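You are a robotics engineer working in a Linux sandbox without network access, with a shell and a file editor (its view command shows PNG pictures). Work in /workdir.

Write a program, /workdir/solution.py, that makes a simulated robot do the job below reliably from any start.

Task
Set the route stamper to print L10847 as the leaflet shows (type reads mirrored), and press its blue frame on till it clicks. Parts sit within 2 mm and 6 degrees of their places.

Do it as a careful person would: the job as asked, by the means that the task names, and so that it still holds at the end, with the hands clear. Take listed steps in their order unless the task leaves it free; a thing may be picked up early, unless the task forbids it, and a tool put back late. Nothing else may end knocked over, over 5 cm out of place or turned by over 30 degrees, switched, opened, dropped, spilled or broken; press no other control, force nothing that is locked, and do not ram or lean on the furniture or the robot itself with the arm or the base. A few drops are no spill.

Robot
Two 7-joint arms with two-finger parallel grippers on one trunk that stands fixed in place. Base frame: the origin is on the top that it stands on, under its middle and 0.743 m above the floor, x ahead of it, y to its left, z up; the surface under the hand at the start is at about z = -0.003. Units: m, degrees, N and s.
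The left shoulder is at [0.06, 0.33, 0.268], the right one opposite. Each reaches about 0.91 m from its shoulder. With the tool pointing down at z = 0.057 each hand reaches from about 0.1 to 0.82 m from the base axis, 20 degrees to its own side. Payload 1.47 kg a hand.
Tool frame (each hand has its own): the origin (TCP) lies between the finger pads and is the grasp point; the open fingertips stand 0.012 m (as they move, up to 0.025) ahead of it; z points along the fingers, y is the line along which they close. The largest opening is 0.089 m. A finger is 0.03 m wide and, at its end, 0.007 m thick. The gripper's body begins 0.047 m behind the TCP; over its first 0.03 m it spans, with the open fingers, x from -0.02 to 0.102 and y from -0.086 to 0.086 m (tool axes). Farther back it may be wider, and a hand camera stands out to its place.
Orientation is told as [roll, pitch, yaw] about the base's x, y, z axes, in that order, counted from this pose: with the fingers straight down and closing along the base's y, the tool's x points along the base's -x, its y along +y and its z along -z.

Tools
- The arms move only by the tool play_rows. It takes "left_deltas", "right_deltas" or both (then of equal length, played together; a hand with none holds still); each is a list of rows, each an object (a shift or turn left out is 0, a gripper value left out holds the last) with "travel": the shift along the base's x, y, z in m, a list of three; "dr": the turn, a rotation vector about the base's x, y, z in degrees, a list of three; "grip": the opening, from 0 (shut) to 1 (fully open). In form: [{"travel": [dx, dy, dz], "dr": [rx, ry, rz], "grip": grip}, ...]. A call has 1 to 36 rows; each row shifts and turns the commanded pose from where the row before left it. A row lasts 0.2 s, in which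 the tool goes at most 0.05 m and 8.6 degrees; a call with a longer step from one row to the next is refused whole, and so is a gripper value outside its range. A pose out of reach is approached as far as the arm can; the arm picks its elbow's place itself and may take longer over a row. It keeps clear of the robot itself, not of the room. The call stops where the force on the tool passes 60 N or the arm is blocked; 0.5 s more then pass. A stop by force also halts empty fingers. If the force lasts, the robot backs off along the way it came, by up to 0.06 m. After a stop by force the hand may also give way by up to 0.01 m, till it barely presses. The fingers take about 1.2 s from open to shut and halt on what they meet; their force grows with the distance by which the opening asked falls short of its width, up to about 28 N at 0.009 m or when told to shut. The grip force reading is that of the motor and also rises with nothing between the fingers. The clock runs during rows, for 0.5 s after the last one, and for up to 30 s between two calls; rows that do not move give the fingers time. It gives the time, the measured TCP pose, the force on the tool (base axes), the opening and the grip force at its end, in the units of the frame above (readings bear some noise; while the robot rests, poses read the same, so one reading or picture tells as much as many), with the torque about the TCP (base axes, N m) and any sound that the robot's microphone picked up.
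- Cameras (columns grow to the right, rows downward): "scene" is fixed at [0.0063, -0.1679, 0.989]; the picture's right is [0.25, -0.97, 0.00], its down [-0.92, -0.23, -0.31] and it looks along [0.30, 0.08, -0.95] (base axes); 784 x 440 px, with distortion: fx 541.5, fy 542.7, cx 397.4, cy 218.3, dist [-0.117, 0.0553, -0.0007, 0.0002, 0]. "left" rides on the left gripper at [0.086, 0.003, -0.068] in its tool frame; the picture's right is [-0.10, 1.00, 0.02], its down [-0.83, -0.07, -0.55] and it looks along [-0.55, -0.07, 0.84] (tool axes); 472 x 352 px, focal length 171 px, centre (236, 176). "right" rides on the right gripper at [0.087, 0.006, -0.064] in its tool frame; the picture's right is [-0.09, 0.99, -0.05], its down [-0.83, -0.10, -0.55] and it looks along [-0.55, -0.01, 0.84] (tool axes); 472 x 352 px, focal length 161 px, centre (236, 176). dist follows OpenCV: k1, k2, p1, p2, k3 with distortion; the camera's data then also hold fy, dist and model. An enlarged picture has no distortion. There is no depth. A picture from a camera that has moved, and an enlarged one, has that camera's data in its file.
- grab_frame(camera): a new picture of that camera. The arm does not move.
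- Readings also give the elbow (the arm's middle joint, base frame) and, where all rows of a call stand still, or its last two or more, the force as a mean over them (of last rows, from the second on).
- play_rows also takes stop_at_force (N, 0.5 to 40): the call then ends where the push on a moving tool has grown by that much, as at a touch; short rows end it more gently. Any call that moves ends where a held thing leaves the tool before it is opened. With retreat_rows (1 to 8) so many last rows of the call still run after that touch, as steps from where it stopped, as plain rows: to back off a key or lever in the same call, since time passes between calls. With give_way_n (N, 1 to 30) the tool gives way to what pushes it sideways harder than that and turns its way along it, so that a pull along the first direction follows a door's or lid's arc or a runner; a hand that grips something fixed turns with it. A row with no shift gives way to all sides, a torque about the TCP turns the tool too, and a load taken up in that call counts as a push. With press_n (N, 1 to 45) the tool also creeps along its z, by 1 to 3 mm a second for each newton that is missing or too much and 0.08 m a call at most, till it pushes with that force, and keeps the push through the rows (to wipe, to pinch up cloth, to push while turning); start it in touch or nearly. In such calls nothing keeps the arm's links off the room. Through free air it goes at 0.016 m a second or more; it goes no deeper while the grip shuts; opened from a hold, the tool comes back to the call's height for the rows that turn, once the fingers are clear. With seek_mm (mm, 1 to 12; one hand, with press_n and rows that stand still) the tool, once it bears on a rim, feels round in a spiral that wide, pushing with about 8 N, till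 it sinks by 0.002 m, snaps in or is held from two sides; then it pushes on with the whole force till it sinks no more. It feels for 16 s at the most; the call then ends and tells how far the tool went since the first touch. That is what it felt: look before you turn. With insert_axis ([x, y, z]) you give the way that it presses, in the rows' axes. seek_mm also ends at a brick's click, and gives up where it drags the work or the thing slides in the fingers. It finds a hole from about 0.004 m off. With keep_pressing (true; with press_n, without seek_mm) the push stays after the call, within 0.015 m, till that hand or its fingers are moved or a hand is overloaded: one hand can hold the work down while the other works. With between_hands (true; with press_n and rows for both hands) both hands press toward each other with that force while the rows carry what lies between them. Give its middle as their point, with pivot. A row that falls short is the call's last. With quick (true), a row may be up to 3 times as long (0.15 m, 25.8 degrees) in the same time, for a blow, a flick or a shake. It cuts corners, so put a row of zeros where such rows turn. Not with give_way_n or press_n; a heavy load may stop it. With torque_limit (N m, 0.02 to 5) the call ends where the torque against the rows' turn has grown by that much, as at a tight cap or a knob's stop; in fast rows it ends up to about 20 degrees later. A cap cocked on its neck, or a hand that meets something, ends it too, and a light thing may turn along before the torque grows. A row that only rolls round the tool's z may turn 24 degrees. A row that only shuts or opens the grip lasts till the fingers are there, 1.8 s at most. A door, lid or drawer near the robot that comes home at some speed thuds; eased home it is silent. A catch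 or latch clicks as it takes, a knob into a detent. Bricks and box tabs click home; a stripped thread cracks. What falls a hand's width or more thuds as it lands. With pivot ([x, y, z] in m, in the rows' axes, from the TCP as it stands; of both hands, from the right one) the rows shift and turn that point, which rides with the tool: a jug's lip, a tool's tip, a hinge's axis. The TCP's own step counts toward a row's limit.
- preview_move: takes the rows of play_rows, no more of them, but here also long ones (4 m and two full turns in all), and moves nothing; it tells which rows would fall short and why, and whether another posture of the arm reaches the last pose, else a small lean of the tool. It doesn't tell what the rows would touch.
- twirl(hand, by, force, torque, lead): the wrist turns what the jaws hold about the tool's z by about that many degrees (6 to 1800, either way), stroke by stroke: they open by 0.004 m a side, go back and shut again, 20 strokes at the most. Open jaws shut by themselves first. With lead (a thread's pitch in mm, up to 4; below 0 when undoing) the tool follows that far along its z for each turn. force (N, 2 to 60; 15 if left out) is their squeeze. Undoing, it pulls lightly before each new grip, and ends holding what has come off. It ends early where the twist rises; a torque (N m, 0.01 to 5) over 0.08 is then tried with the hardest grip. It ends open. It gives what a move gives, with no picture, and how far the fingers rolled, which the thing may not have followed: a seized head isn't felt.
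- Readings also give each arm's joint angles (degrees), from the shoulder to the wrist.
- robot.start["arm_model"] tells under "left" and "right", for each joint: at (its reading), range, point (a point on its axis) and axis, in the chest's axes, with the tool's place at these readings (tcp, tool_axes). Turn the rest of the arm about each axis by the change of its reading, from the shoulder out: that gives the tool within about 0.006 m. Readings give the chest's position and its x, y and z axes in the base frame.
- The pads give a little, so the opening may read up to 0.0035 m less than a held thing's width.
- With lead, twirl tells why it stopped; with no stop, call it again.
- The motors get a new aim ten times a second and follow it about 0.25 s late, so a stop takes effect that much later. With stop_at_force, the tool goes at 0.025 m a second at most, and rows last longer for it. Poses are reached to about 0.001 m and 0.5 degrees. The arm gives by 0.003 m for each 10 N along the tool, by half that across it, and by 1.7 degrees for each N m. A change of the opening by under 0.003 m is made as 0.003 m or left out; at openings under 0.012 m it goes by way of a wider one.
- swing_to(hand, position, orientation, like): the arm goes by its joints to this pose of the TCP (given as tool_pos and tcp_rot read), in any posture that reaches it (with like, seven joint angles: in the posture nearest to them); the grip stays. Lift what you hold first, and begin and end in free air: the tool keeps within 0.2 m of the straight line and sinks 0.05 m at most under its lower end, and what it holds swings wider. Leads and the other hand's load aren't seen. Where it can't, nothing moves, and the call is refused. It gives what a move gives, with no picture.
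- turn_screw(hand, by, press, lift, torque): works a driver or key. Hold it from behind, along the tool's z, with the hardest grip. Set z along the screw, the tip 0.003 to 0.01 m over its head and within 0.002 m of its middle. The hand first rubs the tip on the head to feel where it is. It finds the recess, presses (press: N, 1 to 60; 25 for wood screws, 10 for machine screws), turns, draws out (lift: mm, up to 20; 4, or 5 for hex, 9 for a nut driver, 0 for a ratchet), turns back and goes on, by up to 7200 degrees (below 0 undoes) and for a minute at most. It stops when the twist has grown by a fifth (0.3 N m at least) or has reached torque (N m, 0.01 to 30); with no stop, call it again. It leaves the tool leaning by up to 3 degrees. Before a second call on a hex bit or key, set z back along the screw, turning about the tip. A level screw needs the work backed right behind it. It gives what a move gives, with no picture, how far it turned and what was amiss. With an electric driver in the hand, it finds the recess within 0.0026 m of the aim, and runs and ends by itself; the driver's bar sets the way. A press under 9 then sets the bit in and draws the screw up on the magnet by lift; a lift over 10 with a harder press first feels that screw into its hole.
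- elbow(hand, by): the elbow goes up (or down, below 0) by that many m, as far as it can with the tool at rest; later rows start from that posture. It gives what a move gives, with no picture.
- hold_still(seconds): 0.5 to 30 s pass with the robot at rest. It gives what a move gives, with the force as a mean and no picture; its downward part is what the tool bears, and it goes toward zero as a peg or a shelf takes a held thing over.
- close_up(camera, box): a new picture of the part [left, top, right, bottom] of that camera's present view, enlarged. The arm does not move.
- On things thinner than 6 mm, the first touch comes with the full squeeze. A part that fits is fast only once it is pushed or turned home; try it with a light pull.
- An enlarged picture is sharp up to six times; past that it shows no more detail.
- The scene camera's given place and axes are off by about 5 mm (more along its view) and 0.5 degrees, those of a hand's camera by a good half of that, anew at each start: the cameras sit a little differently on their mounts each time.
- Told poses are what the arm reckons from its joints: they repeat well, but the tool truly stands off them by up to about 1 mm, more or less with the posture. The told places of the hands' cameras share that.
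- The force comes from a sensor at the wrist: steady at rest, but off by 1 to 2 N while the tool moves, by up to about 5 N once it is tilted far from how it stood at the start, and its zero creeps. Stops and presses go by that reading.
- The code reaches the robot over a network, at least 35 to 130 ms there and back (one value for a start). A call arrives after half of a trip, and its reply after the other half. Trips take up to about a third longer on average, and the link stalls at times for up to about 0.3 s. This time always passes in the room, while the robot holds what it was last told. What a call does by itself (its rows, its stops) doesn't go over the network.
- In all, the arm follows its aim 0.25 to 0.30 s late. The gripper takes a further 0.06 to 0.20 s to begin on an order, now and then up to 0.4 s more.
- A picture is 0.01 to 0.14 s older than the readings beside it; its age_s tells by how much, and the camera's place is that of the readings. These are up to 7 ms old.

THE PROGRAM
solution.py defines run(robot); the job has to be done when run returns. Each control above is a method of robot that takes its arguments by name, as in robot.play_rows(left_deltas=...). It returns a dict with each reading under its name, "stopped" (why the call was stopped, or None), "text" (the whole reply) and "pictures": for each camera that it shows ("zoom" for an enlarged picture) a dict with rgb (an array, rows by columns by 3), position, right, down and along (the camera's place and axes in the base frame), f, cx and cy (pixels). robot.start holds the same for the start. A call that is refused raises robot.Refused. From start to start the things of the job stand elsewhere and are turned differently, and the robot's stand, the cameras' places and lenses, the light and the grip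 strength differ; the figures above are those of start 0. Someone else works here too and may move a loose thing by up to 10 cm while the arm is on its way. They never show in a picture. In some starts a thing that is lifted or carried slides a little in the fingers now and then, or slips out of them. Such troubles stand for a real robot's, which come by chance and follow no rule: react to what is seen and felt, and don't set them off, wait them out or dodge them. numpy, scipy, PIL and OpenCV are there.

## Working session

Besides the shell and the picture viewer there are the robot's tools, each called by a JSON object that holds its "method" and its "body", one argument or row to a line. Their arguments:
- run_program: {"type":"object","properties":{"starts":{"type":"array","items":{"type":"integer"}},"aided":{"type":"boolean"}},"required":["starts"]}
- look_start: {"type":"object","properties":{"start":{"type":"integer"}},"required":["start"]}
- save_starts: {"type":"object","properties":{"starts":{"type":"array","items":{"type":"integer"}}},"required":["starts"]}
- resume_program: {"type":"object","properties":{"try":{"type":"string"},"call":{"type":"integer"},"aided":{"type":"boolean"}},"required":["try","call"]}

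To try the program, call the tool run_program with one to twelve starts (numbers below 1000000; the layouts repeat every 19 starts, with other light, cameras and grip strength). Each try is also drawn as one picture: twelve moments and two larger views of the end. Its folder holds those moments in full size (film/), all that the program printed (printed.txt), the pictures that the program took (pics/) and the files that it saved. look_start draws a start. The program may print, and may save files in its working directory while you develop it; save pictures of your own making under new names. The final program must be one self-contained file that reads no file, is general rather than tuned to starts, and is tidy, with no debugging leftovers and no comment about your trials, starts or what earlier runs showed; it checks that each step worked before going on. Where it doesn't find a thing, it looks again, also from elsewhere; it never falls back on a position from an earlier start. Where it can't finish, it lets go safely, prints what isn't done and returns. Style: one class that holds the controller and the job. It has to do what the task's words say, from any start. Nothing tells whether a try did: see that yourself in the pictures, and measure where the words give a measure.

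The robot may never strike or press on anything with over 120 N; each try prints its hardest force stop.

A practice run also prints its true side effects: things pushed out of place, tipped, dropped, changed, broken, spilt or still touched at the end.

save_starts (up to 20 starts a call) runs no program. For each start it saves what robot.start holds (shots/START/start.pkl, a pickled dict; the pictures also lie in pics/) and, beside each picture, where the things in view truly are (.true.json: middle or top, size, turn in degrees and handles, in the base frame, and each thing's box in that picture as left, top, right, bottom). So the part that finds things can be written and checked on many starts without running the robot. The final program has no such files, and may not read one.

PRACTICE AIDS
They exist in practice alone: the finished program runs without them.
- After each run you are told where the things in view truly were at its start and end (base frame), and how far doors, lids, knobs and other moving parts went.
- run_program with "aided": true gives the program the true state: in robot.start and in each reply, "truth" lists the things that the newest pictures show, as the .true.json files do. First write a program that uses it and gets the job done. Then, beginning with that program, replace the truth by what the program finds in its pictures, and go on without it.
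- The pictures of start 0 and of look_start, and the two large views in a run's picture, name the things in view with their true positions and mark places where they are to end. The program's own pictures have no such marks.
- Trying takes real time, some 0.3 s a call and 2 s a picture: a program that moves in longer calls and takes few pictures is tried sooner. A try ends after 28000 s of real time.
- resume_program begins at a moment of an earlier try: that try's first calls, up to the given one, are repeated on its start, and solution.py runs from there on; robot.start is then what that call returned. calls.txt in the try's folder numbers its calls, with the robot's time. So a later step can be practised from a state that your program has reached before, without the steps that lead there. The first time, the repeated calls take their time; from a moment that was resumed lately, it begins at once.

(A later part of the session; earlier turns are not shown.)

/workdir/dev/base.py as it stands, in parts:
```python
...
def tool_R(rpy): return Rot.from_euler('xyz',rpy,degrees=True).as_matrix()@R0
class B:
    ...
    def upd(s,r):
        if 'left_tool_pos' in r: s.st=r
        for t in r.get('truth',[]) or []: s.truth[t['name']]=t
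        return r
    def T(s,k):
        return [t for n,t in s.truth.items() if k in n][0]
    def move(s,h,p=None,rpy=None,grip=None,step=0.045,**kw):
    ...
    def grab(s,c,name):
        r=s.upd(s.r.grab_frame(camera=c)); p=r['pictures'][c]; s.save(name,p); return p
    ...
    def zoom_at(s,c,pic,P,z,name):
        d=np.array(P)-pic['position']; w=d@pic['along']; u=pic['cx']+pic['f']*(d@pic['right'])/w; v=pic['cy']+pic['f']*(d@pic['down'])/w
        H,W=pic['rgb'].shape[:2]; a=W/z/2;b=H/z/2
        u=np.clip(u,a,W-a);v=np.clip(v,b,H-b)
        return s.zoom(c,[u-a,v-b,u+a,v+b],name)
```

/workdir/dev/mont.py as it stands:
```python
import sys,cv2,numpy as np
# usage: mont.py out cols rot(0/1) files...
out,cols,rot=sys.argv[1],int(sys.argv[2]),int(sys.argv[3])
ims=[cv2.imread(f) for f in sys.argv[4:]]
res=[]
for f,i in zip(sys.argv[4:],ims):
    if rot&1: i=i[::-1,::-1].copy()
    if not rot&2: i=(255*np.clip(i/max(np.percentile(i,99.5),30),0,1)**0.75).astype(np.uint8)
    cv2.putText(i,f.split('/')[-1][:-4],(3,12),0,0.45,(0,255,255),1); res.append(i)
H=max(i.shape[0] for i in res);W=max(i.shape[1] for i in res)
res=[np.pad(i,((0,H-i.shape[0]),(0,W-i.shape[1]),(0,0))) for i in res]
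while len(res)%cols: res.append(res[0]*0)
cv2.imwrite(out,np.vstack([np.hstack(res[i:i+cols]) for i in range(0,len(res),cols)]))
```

View /workdir/v/a.png

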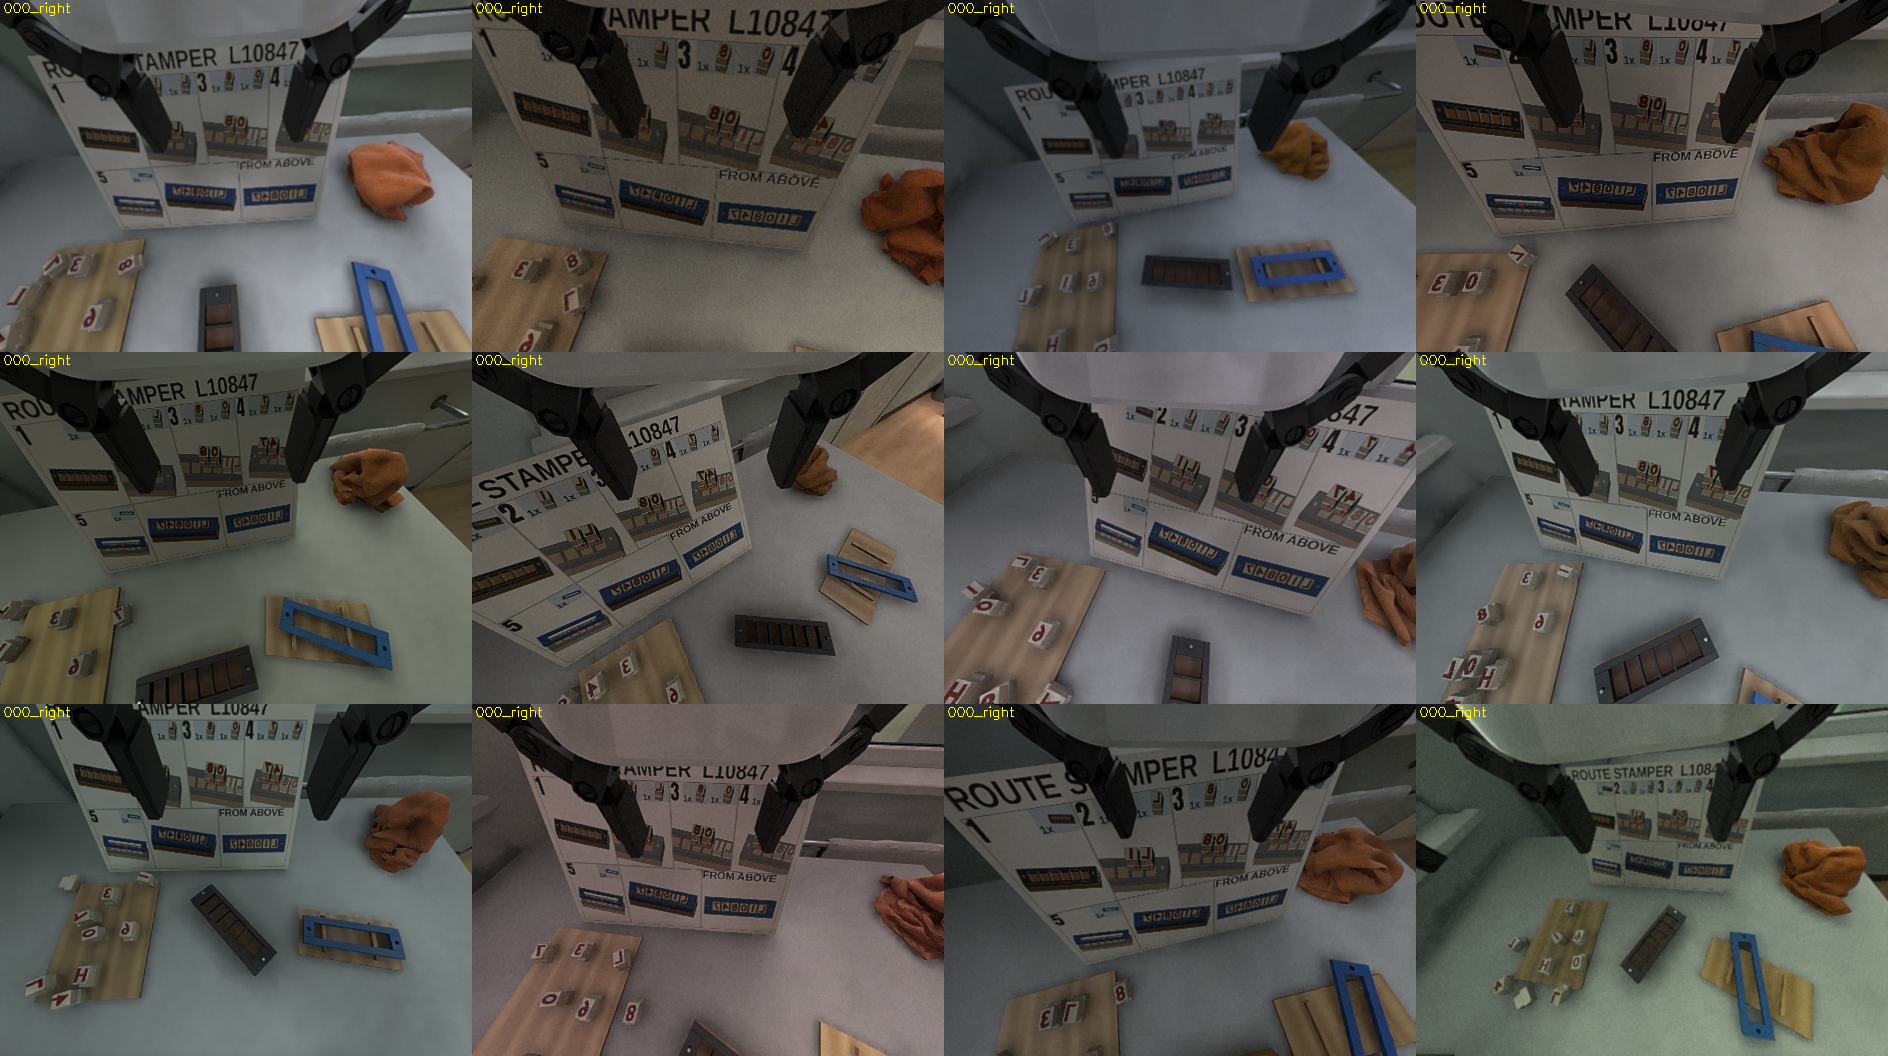

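View /workdir/runs/002_start0/film.png

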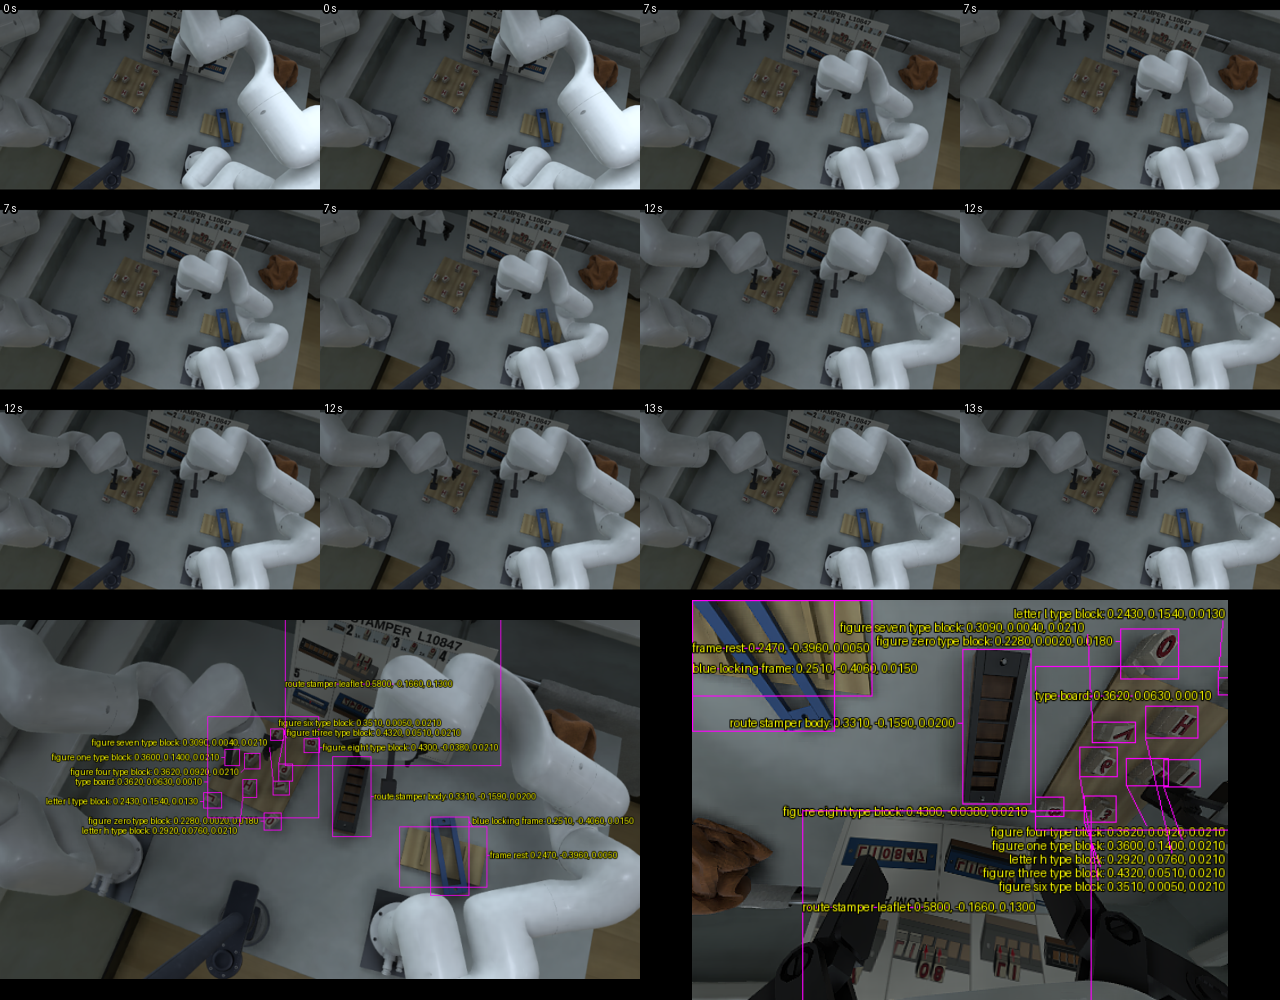

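```bash
cd /workdir; cat > dev/kin.py <<'E'
class Arm:
    def __init__(s,m,chest):
        s.q0=np.radians(m['at']); s.lim=np.radians(m['range'])
        s.pt=np.array(m['point'])+chest; s.ax=np.array(m['axis'],float); s.ax/=np.linalg.norm(s.ax,axis=1)[:,None]
        s.tcp=np.array(m['tcp'])+chest; s.R=np.array(m['tool_axes'],float).T
        s.sg=np.sign(s.ax[0,2])
    def fk(s,q):
        q=np.atleast_2d(q); n=len(q); R=np.tile(np.eye(3),(n,1,1)); t=np.zeros((n,3)); P=[];A=[]
        for i in range(7):
            P.append(R@s.pt[i]+t); A.append(R@s.ax[i])
            Ri=Rot.from_rotvec((q[:,i]-s.q0[i])[:,None]*s.ax[i]).as_matrix()
            R=R@Ri; t=P[-1]-R@s.pt[i]
        return R@s.tcp+t,R@s.R,np.stack(P,1),np.stack(A,1)
    def solve(s,p,R,q,fix=None,it=30):
        q=np.array(q,float)
        for _ in range(it):
            t,Rq,P,A=s.fk(q)
            e=np.c_[p-t,0.3*Rot.from_matrix(R@Rq.transpose(0,2,1)).as_rotvec()]
            J=np.concatenate([np.cross(A,t[:,None]-P),0.3*A],2).transpose(0,2,1)
            if fix is not None: J[:,:,fix]=0
            d=(J.transpose(0,2,1)@np.linalg.solve(J@J.transpose(0,2,1)+1e-5*np.eye(6),e[...,None]))[...,0]
            q+=d/np.maximum(1,np.abs(d).max(1)/0.4)[:,None]
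        q=(q+np.pi-0.03)%(2*np.pi)-np.pi+0.03
        return q,np.linalg.norm(e,axis=1)<3e-4
    def postures(s,p,R):
        w=p-0.25*R[:,2]-s.pt[0]; az=np.arctan2(w[1],w[0])*s.sg
        seeds=[[az-j3,0.1,j3,2.2,j5,j6,0] for j3 in np.radians([0,20,-20,45,-45,75,-75]) for j5,j6 in((0,.8),(3,-.8))]
        seeds=np.array(seeds)
        Rq=s.fk(seeds)[1]; seeds[:,6]=s.sg*np.arctan2(Rq[:,:,1]@R[:,0],Rq[:,:,0]@R[:,0])
        q,ok=s.solve(p,R,seeds,fix=2)
        mar=np.minimum(q-s.lim[:,0],s.lim[:,1]-q).min(1)
        ok&=mar>0.03
        cost=np.abs(q[:,2])+0.5*np.abs(q[:,4])+10*np.maximum(0,0.3-mar)
        return q[ok][np.argsort(cost[ok])]
def swing(b,h,p,rpy):
    if not hasattr(b,'arm'): b.arm={k:Arm(b.r.start['arm_model'][k],np.array(b.r.start['chest position'])) for k in('left','right')}
    p=np.array(p,float)
    for q in b.arm[h].postures(p,tool_R(rpy))[:4]:
        try:
            r=b.upd(b.r.swing_to(hand=h,position=p.tolist(),orientation=[float(a) for a in rpy],like=np.degrees(q).tolist()))
        except b.r.Refused as e:
            print('refused',np.degrees(q).round(),e); continue
        print('swing',h,p.round(4),rpy,np.degrees(q).round(),'->',r[h+'_tool_pos'],r[h+'_tcp_rot'],r[h+'_joint angles'],r['stopped'],r['clock'],'fk err',((b.arm[h].fk(np.radians(r[h+'_joint angles']))[0][0]-r[h+'_tool_pos'])*1000).round(1))
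        b.cmd[h]=(p,tool_R(rpy)); return r
    print('no posture',h,p,rpy)
E
sed -i 's/^        print(name,box,.*$/        return p/' dev/base.py
cat dev/base.py dev/kin.py > solution.py; cat >> solution.py <<'E'
import time
def run(robot):
    b=B(robot); t0=time.time()
    def settle():
        r=b.upd(robot.hold_still(seconds=1.0)); print('   settled',r['left_tool_pos'],r['left_tcp_rot'],r['right_tool_pos'],r['right_tcp_rot'],time.time()-t0)
    def view(h,P,yaw,d,z,name,pitch=0,off=0.01):
        R=tool_R([0,pitch,yaw])
        if swing(b,h,np.array(P)-R@np.array([off,0,d]),[0,pitch,yaw]) is None: return
        settle()
        p=b.grab(h,name+'_w'); b.zoom_at(h,p,P,z,name); return p
    b.move('right',[0.33,-0.45,0.32])
    c=np.array(b.T('body')['centre'])+[0,0,0.015]
    for yaw in (0,60,90,135,180,-90):
        p=view('left',c,yaw,0.075,1.8,f'body{yaw}',off=0.02)
        if p is None: continue
        for i,dx in enumerate((-0.058,0,0.058)): b.zoom_at('left',p,c+[dx,0,0],4,f'body{yaw}_{i}')
    for k in ['letter l','one','zero','eight','four','seven','six','three','letter h']:
        c=np.array(b.T(k)['centre'])+[0,0,0.008]
        view('left',c,0,0.06,6,'top_'+k.split()[-1],off=0.07)
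    c=np.array(b.T('four')['centre'])
    for yaw in (0,70,140,-150,-80):
        view('left',c,yaw,0.07,6,f'four{yaw}',off=0.0)
    swing(b,'left',[0.3,0.35,0.12],[0,0,90])
    swing(b,'right',[0.3,0.13,0.17],[0,-40,90])
    for g in (1,0.6,0.35,0):
        b.upd(robot.play_rows(left_deltas=[{'grip':g}])); settle(); print(b.st['left_gripper_width'])
        p=b.grab('left',f'fing{g}_w'); P=np.array(b.st['left_tool_pos']); R=tool_R(b.st['left_tcp_rot'])
        for sg in (1,-1): b.zoom_at('left',p,P+R@[0,sg*(g*0.0445+0.003),0],4,f'fing{g}_{sg}')
        p=b.grab('right',f'ofing{g}_w');b.zoom_at('right',p,P,4,f'ofing{g}')
    swing(b,'left',[0.3,0.35,0.12],[0,0,180]); settle()
    p=b.grab('right',f'sfing_w');b.zoom_at('right',p,P,6,f'sfing');b.zoom_at('right',p,P+[0.03,0,0.06],2.2,f'sfing2')
    swing(b,'right',[0.33,-0.3,0.3],[0,0,0])
    c=np.array(b.T('locking')['centre'])
    for yaw in (-60,-120,180,100):
        p=view('right',c,yaw,0.08,1.8,f'frame{yaw}',off=0.02)
        if p is None: continue
        for i,dx in enumerate((-0.058,0.058)): b.zoom_at('right',p,c+[dx,dx*.35,0],3.5,f'frame{yaw}_{i}')
E
```

```text
(no output)
```

{"method": "run_program", "body": {
  "starts": [0],
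  "aided": true
}}

```text
start 0: the program ran to its end; ended at 141 s after 159 calls; force stops 0; side effects: none; picture: runs/004_start0/film.png
truly, at the start (base frame, m): route stamper body middle [0.331, -0.159, 0.02], turned -179.0 degrees; figure four type block middle [0.362, 0.092, 0.021], turned 63.0 degrees; figure zero type block middle [0.228, 0.002, 0.018], turned 60.0 degrees; figure seven type block middle [0.309, 0.004, 0.021], turned 6.0 degrees; figure one type block middle [0.36, 0.14, 0.021], turned -101.0 degrees; letter l type block middle [0.243, 0.154, 0.013], turned -9.0 degrees; figure eight type block middle [0.43, -0.038, 0.021], turned 3.0 degrees; blue locking frame middle [0.251, -0.406, 0.015], turned 19.0 degrees; figure three type block middle [0.432, 0.051, 0.021], turned -100.0 degrees; type board middle [0.362, 0.063, 0.001], turned -100.0 degrees; figure six type block middle [0.351, 0.005, 0.021], turned -103.0 degrees; letter h type block middle [0.292, 0.076, 0.021], turned -100.0 degrees; route stamper leaflet middle [0.58, -0.166, 0.13], turned -94.0 degrees; frame rest middle [0.247, -0.396, 0.005], turned -92.0 degrees
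truly, at the end (base frame, m): route stamper body middle [0.331, -0.159, 0.02], turned -179.0 degrees; figure four type block middle [0.362, 0.092, 0.021], turned 63.0 degrees; figure zero type block middle [0.228, 0.002, 0.018], turned 60.0 degrees; figure seven type block middle [0.309, 0.004, 0.021], turned 6.0 degrees; figure one type block middle [0.36, 0.14, 0.021], turned -101.0 degrees; letter l type block middle [0.243, 0.154, 0.013], turned -9.0 degrees; figure eight type block middle [0.43, -0.038, 0.021], turned 3.0 degrees; blue locking frame middle [0.251, -0.406, 0.015], turned 19.0 degrees; frame rest middle [0.247, -0.396, 0.005], turned -92.0 degrees; letter h type block middle [0.292, 0.076, 0.021], turned -100.0 degrees; type board middle [0.362, 0.063, 0.001], turned -100.0 degrees; figure three type block middle [0.432, 0.051, 0.021], turned -100.0 degrees; figure six type block middle [0.351, 0.005, 0.021], turned -103.0 degrees; route stamper leaflet middle [0.58, -0.166, 0.13], turned -94.0 degrees; small orange t-shirt middle [0.581, -0.624, 0.031], its own corners (two of the hem, then the upper outer ends) [[0.52, -0.653, -0.001], [0.542, -0.669, 0.01], [0.623, -0.677, -0.002], [0.521, -0.604, -0.002]], the middle of its top edge [0.594, -0.616, -0.001], 17% lying open
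 87.] -> [0.3005, 0.1306, 0.1705] [-0.1, -40.2, 90.2] [59.0, 0.8, 2.5, 136.4, 71.4, 18.9, 87.0] None 95.6 fk err [ 0.7 -0.5 -0.2]
   settled [0.2997, 0.35, 0.1201] [0.1, 0.2, 89.9] [0.3005, 0.1306, 0.1705] [-0.1, -40.1, 90.2] 91.41757822036743
0.0888
   settled [0.2997, 0.35, 0.1201] [0.1, 0.2, 89.9] [0.3005, 0.1306, 0.1705] [-0.1, -40.1, 90.2] 95.19724893569946
0.0528
   settled [0.2997, 0.35, 0.1201] [0.1, 0.2, 89.9] [0.3005, 0.1306, 0.1705] [-0.1, -40.1, 90.2] 98.81221413612366
0.0308
   settled [0.2997, 0.35, 0.1201] [0.1, 0.2, 89.9] [0.3005, 0.1306, 0.1705] [-0.1, -40.1, 90.2] 102.80723595619202
0.0
swing left [0.3  0.35 0.12] [0, 0, 180] [ -5. -40.   0. 170.  -0.  50.  -5.] -> [0.2999, 0.3502, 0.1199] [0.0, 0.0, -179.9] [-5.2, -40.0, 0.5, 169.8, 0.5, 50.2, -5.0] None 110.8 fk err [-0.1 -0.4 -0.3]
   settled [0.3, 0.3502, 0.1199] [0.0, 0.0, -180.0] [0.3005, 0.1306, 0.1705] [-0.1, -40.2, 90.2] 108.61330986022949
swing right [ 0.33 -0.3   0.3 ] [0, 0, 0] [  35.  -45.  -20.  140.  -14.   84. -158.] -> [0.3298, -0.3002, 0.3002] [0.0, 0.0, -0.1] [35.7, -45.1, -20.4, 139.7, -14.4, 83.7, -157.3] None 118.2 fk err [ 0.3 -0.2  0. ]
swing right [ 0.261  -0.4233  0.095 ] [0, 0, -60] [ -25.  -42.    0.  175.    0.   47. -145.] -> [0.261, -0.4236, 0.0953] [0.0, 0.1, -60.1] [-23.9, -41.6, -1.5, 175.1, -1.3, 46.6, -144.0] None 120.2 fk err [ 0.4 -0.3  0.1]
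   settled [0.3, 0.3502, 0.1199] [0.0, 0.0, -180.0] [0.2612, -0.4234, 0.0955] [-0.1, 0.0, -60.0] 118.42683100700378
swing right [ 0.241  -0.4233  0.095 ] [0, 0, -120] [-27. -49.   0. 178.   0.  50. -87.] -> [0.2412, -0.4233, 0.0951] [0.1, -0.1, -120.2] [-27.1, -48.7, 0.0, 178.4, -0.2, 50.2, -86.8] None 124.0 fk err [ 0.3 -0.2 -0.1]
   settled [0.3, 0.3502, 0.1199] [0.0, 0.0, -180.0] [0.2413, -0.4233, 0.0952] [0.1, -0.1, -120.0] 123.4315447807312
swing right [ 0.231 -0.406  0.095] [0, 0, 180] [ -79.  -19.   45.  155. -160.  -40.  128.] -> [0.2309, -0.4064, 0.0949] [0.2, 0.1, -179.9] [-80.7, -19.3, 46.1, 155.4, -158.5, -40.1, 126.9] None 131.7 fk err [ 0.   0.1 -0. ]
   settled [0.3, 0.3502, 0.1199] [0.0, 0.0, -180.0] [0.2309, -0.4064, 0.0949] [0.2, 0.1, -179.9] 132.70918130874634
swing right [ 0.2475 -0.3863  0.095 ] [0, 0, 100] [ -70.  -16.   45.  153. -163.  -39. -140.] -> [0.2474, -0.3862, 0.0953] [0.0, 0.0, 100.1] [-67.7, -14.8, 43.3, 152.9, -163.9, -39.1, -138.2] None 139.5 fk err [ 0.7 -0.1  0.1]
   settled [0.3, 0.3502, 0.1199] [0.0, 0.0, -180.0] [0.2472, -0.3863, 0.0953] [0.0, 0.0, 100.0] 141.6232931613922
```

```bash
cd /workdir; R=$(ls -d runs/* | tail -1); cut -c1-260 $R/printed.txt | awk 'NR<16 || /refus|no post|swing right|^0/'; ls $R/pics/*.png | wc -l
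```

```text
move right [ 0.33 -0.45  0.32] None -> [0.3305, -0.4491, 0.3204] [0.0, 0.1, 0.0] [45.0, -57.0, -41.0, 130.8, -33.7, 97.2, -165.0] [-0.1, 0.0, 0.2] 0.0888 None 2.8
swing left [ 0.351 -0.159  0.11 ] [0, 0, 0] [  59.   26.    0.  102.    0.   52. -121.] -> [0.3518, -0.1581, 0.1102] [0.0, -0.1, 0.2] [56.8, 26.0, 2.7, 102.3, -1.6, 51.7, -119.6] None 5.1 fk err [-0.  -0.1  0. ]
   settled [0.3517, -0.1582, 0.1102] [0.0, -0.1, 0.2] [0.3305, -0.4492, 0.3204] [0.0, 0.1, 0.0] 4.718966484069824
swing left [ 0.341  -0.1417  0.11  ] [0, 0, 60] [ 59.  23.   0. 108.   0.  50. -61.] -> [0.3408, -0.1414, 0.1102] [0.0, 0.0, 60.2] [58.2, 22.5, 1.2, 107.6, -0.6, 49.8, -60.2] None 9.8 fk err [-0.2 -0.7  0.4]
   settled [0.3409, -0.1413, 0.1103] [0.0, 0.0, 60.2] [0.3304, -0.4492, 0.3204] [0.0, 0.1, 0.0] 9.088543176651001
swing left [ 0.331 -0.139  0.11 ] [0, 0, 90] [ 60.  21.   0. 109.   0.  49. -30.] -> [0.3305, -0.1389, 0.1097] [0.0, 0.0, 90.2] [59.7, 21.3, 0.4, 109.5, -0.2, 49.2, -29.6] None 13.2 fk err [-0.2 -0.2  0.2]
   settled [0.3307, -0.1389, 0.1097] [0.0, 0.0, 90.1] [0.3304, -0.4492, 0.3204] [0.0, 0.1, 0.0] 12.728008508682251
swing left [ 0.3169 -0.1449  0.11  ] [0, 0, 135] [ 62.  21.   0. 110.   0.  49.  17.] -> [0.3166, -0.1449, 0.1098] [0.0, 0.0, 135.0] [61.1, 21.1, 0.6, 109.8, -0.3, 49.1, 16.9] None 16.9 fk err [ 0.  -0.4  0.1]
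   settled [0.317, -0.1449, 0.1099] [0.0, 0.0, 134.9] [0.3304, -0.4492, 0.3204] [0.0, 0.1, 0.0] 16.55950140953064
swing left [ 0.311 -0.159  0.11 ] [0, 0, 180] [ 63.  23.   0. 107.   0.  50.  63.] -> [0.3107, -0.1597, 0.11] [0.0, -0.1, -179.9] [64.4, 22.8, -1.7, 107.2, 1.0, 49.9, 62.3] None 20.5 fk err [ 0.3 -0.5  0.3]
   settled [0.3107, -0.1596, 0.1101] [0.0, -0.1, 180.0] [0.3304, -0.4492, 0.3204] [0.0, 0.1, 0.0] 20.320655584335327
swing left [ 0.331 -0.179  0.11 ] [0, 0, -90] [ 62.  27.   0. 100.   0.  53. 152.] -> [0.3316, -0.1791, 0.1103] [0.0, 0.0, -90.0] [62.3, 27.5, -0.5, 99.8, 0.3, 52.7, 151.7] None 25.0 fk err [ 0.7 -0.1  0.6]
   settled [0.3314, -0.179, 0.1103] [0.0, 0.0, -90.2] [0.3304, -0.4492, 0.3204] [0.0, 0.1, 0.0] 25.1620876789093
swing left [0.313 0.154 0.081] [0, 0, 0] [  35.  -15.    0.  161.    0.   35. -145.] -> [0.3125, 0.1538, 0.0811] [-0.2, -0.1, 0.0] [36.1, -15.6, -1.3, 160.7, -0.4, 34.7, -144.9] None 33.5 fk err [ 0.1 -0.4  0.1]
   settled [0.3126, 0.1537, 0.0811] [-0.2, -0.1, 0.0] [0.3304, -0.4492, 0.3204] [0.0, 0.1, 0.0] 33.409706830978394
swing right [0.3  0.13 0.17] [0, -40, 90] [ 62.   1.   0. 137.  71.  19.  87.] -> [0.3005, 0.1306, 0.1705] [-0.1, -40.2, 90.2] [59.0, 0.8, 2.5, 136.4, 71.4, 18.9, 87.0] None 95.6 fk err [ 0.7 -0.5 -0.2]
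0.0888
0.0528
0.0308
0.0
swing right [ 0.33 -0.3   0.3 ] [0, 0, 0] [  35.  -45.  -20.  140.  -14.   84. -158.] -> [0.3298, -0.3002, 0.3002] [0.0, 0.0, -0.1] [35.7, -45.1, -20.4, 139.7, -14.4, 83.7, -157.3] None 118.2 fk err [ 0.3 -0.2  0. ]
swing right [ 0.261  -0.4233  0.095 ] [0, 0, -60] [ -25.  -42.    0.  175.    0.   47. -145.] -> [0.261, -0.4236, 0.0953] [0.0, 0.1, -60.1] [-23.9, -41.6, -1.5, 175.1, -1.3, 46.6, -144.0] None 120.2 fk err [ 0.4 -0.3  0.1]
swing right [ 0.241  -0.4233  0.095 ] [0, 0, -120] [-27. -49.   0. 178.   0.  50. -87.] -> [0.2412, -0.4233, 0.0951] [0.1, -0.1, -120.2] [-27.1, -48.7, 0.0, 178.4, -0.2, 50.2, -86.8] None 124.0 fk err [ 0.3 -0.2 -0.1]
swing right [ 0.231 -0.406  0.095] [0, 0, 180] [ -79.  -19.   45.  155. -160.  -40.  128.] -> [0.2309, -0.4064, 0.0949] [0.2, 0.1, -179.9] [-80.7, -19.3, 46.1, 155.4, -158.5, -40.1, 126.9] None 131.7 fk err [ 0.   0.1 -0. ]
swing right [ 0.2475 -0.3863  0.095 ] [0, 0, 100] [ -70.  -16.   45.  153. -163.  -39. -140.] -> [0.2474, -0.3862, 0.0953] [0.0, 0.0, 100.1] [-67.7, -14.8, 43.3, 152.9, -163.9, -39.1, -138.2] None 139.5 fk err [ 0.7 -0.1  0.1]
100
```

```bash
cd /workdir; R=runs/004_start0; python3 dev/mont.py v/a.png 3 1 $R/body{0,60,90,135,180,-90}.png $R/frame{-60,180,100}.png;  python3 dev/mont.py v/b.png 4 1 $R/fing1_{1,-1,w}.png $R/fing0.35_{1,w}.png $R/ofing{1,0.35,0}.png $R/sfing{,2,_w}.png $R/fing0_1.png; python3 dev/mont.py v/c.png 3 1 $R/top_{l,one,zero,eight,four,seven,six,three,h}.png
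```

```text
(no output)
```

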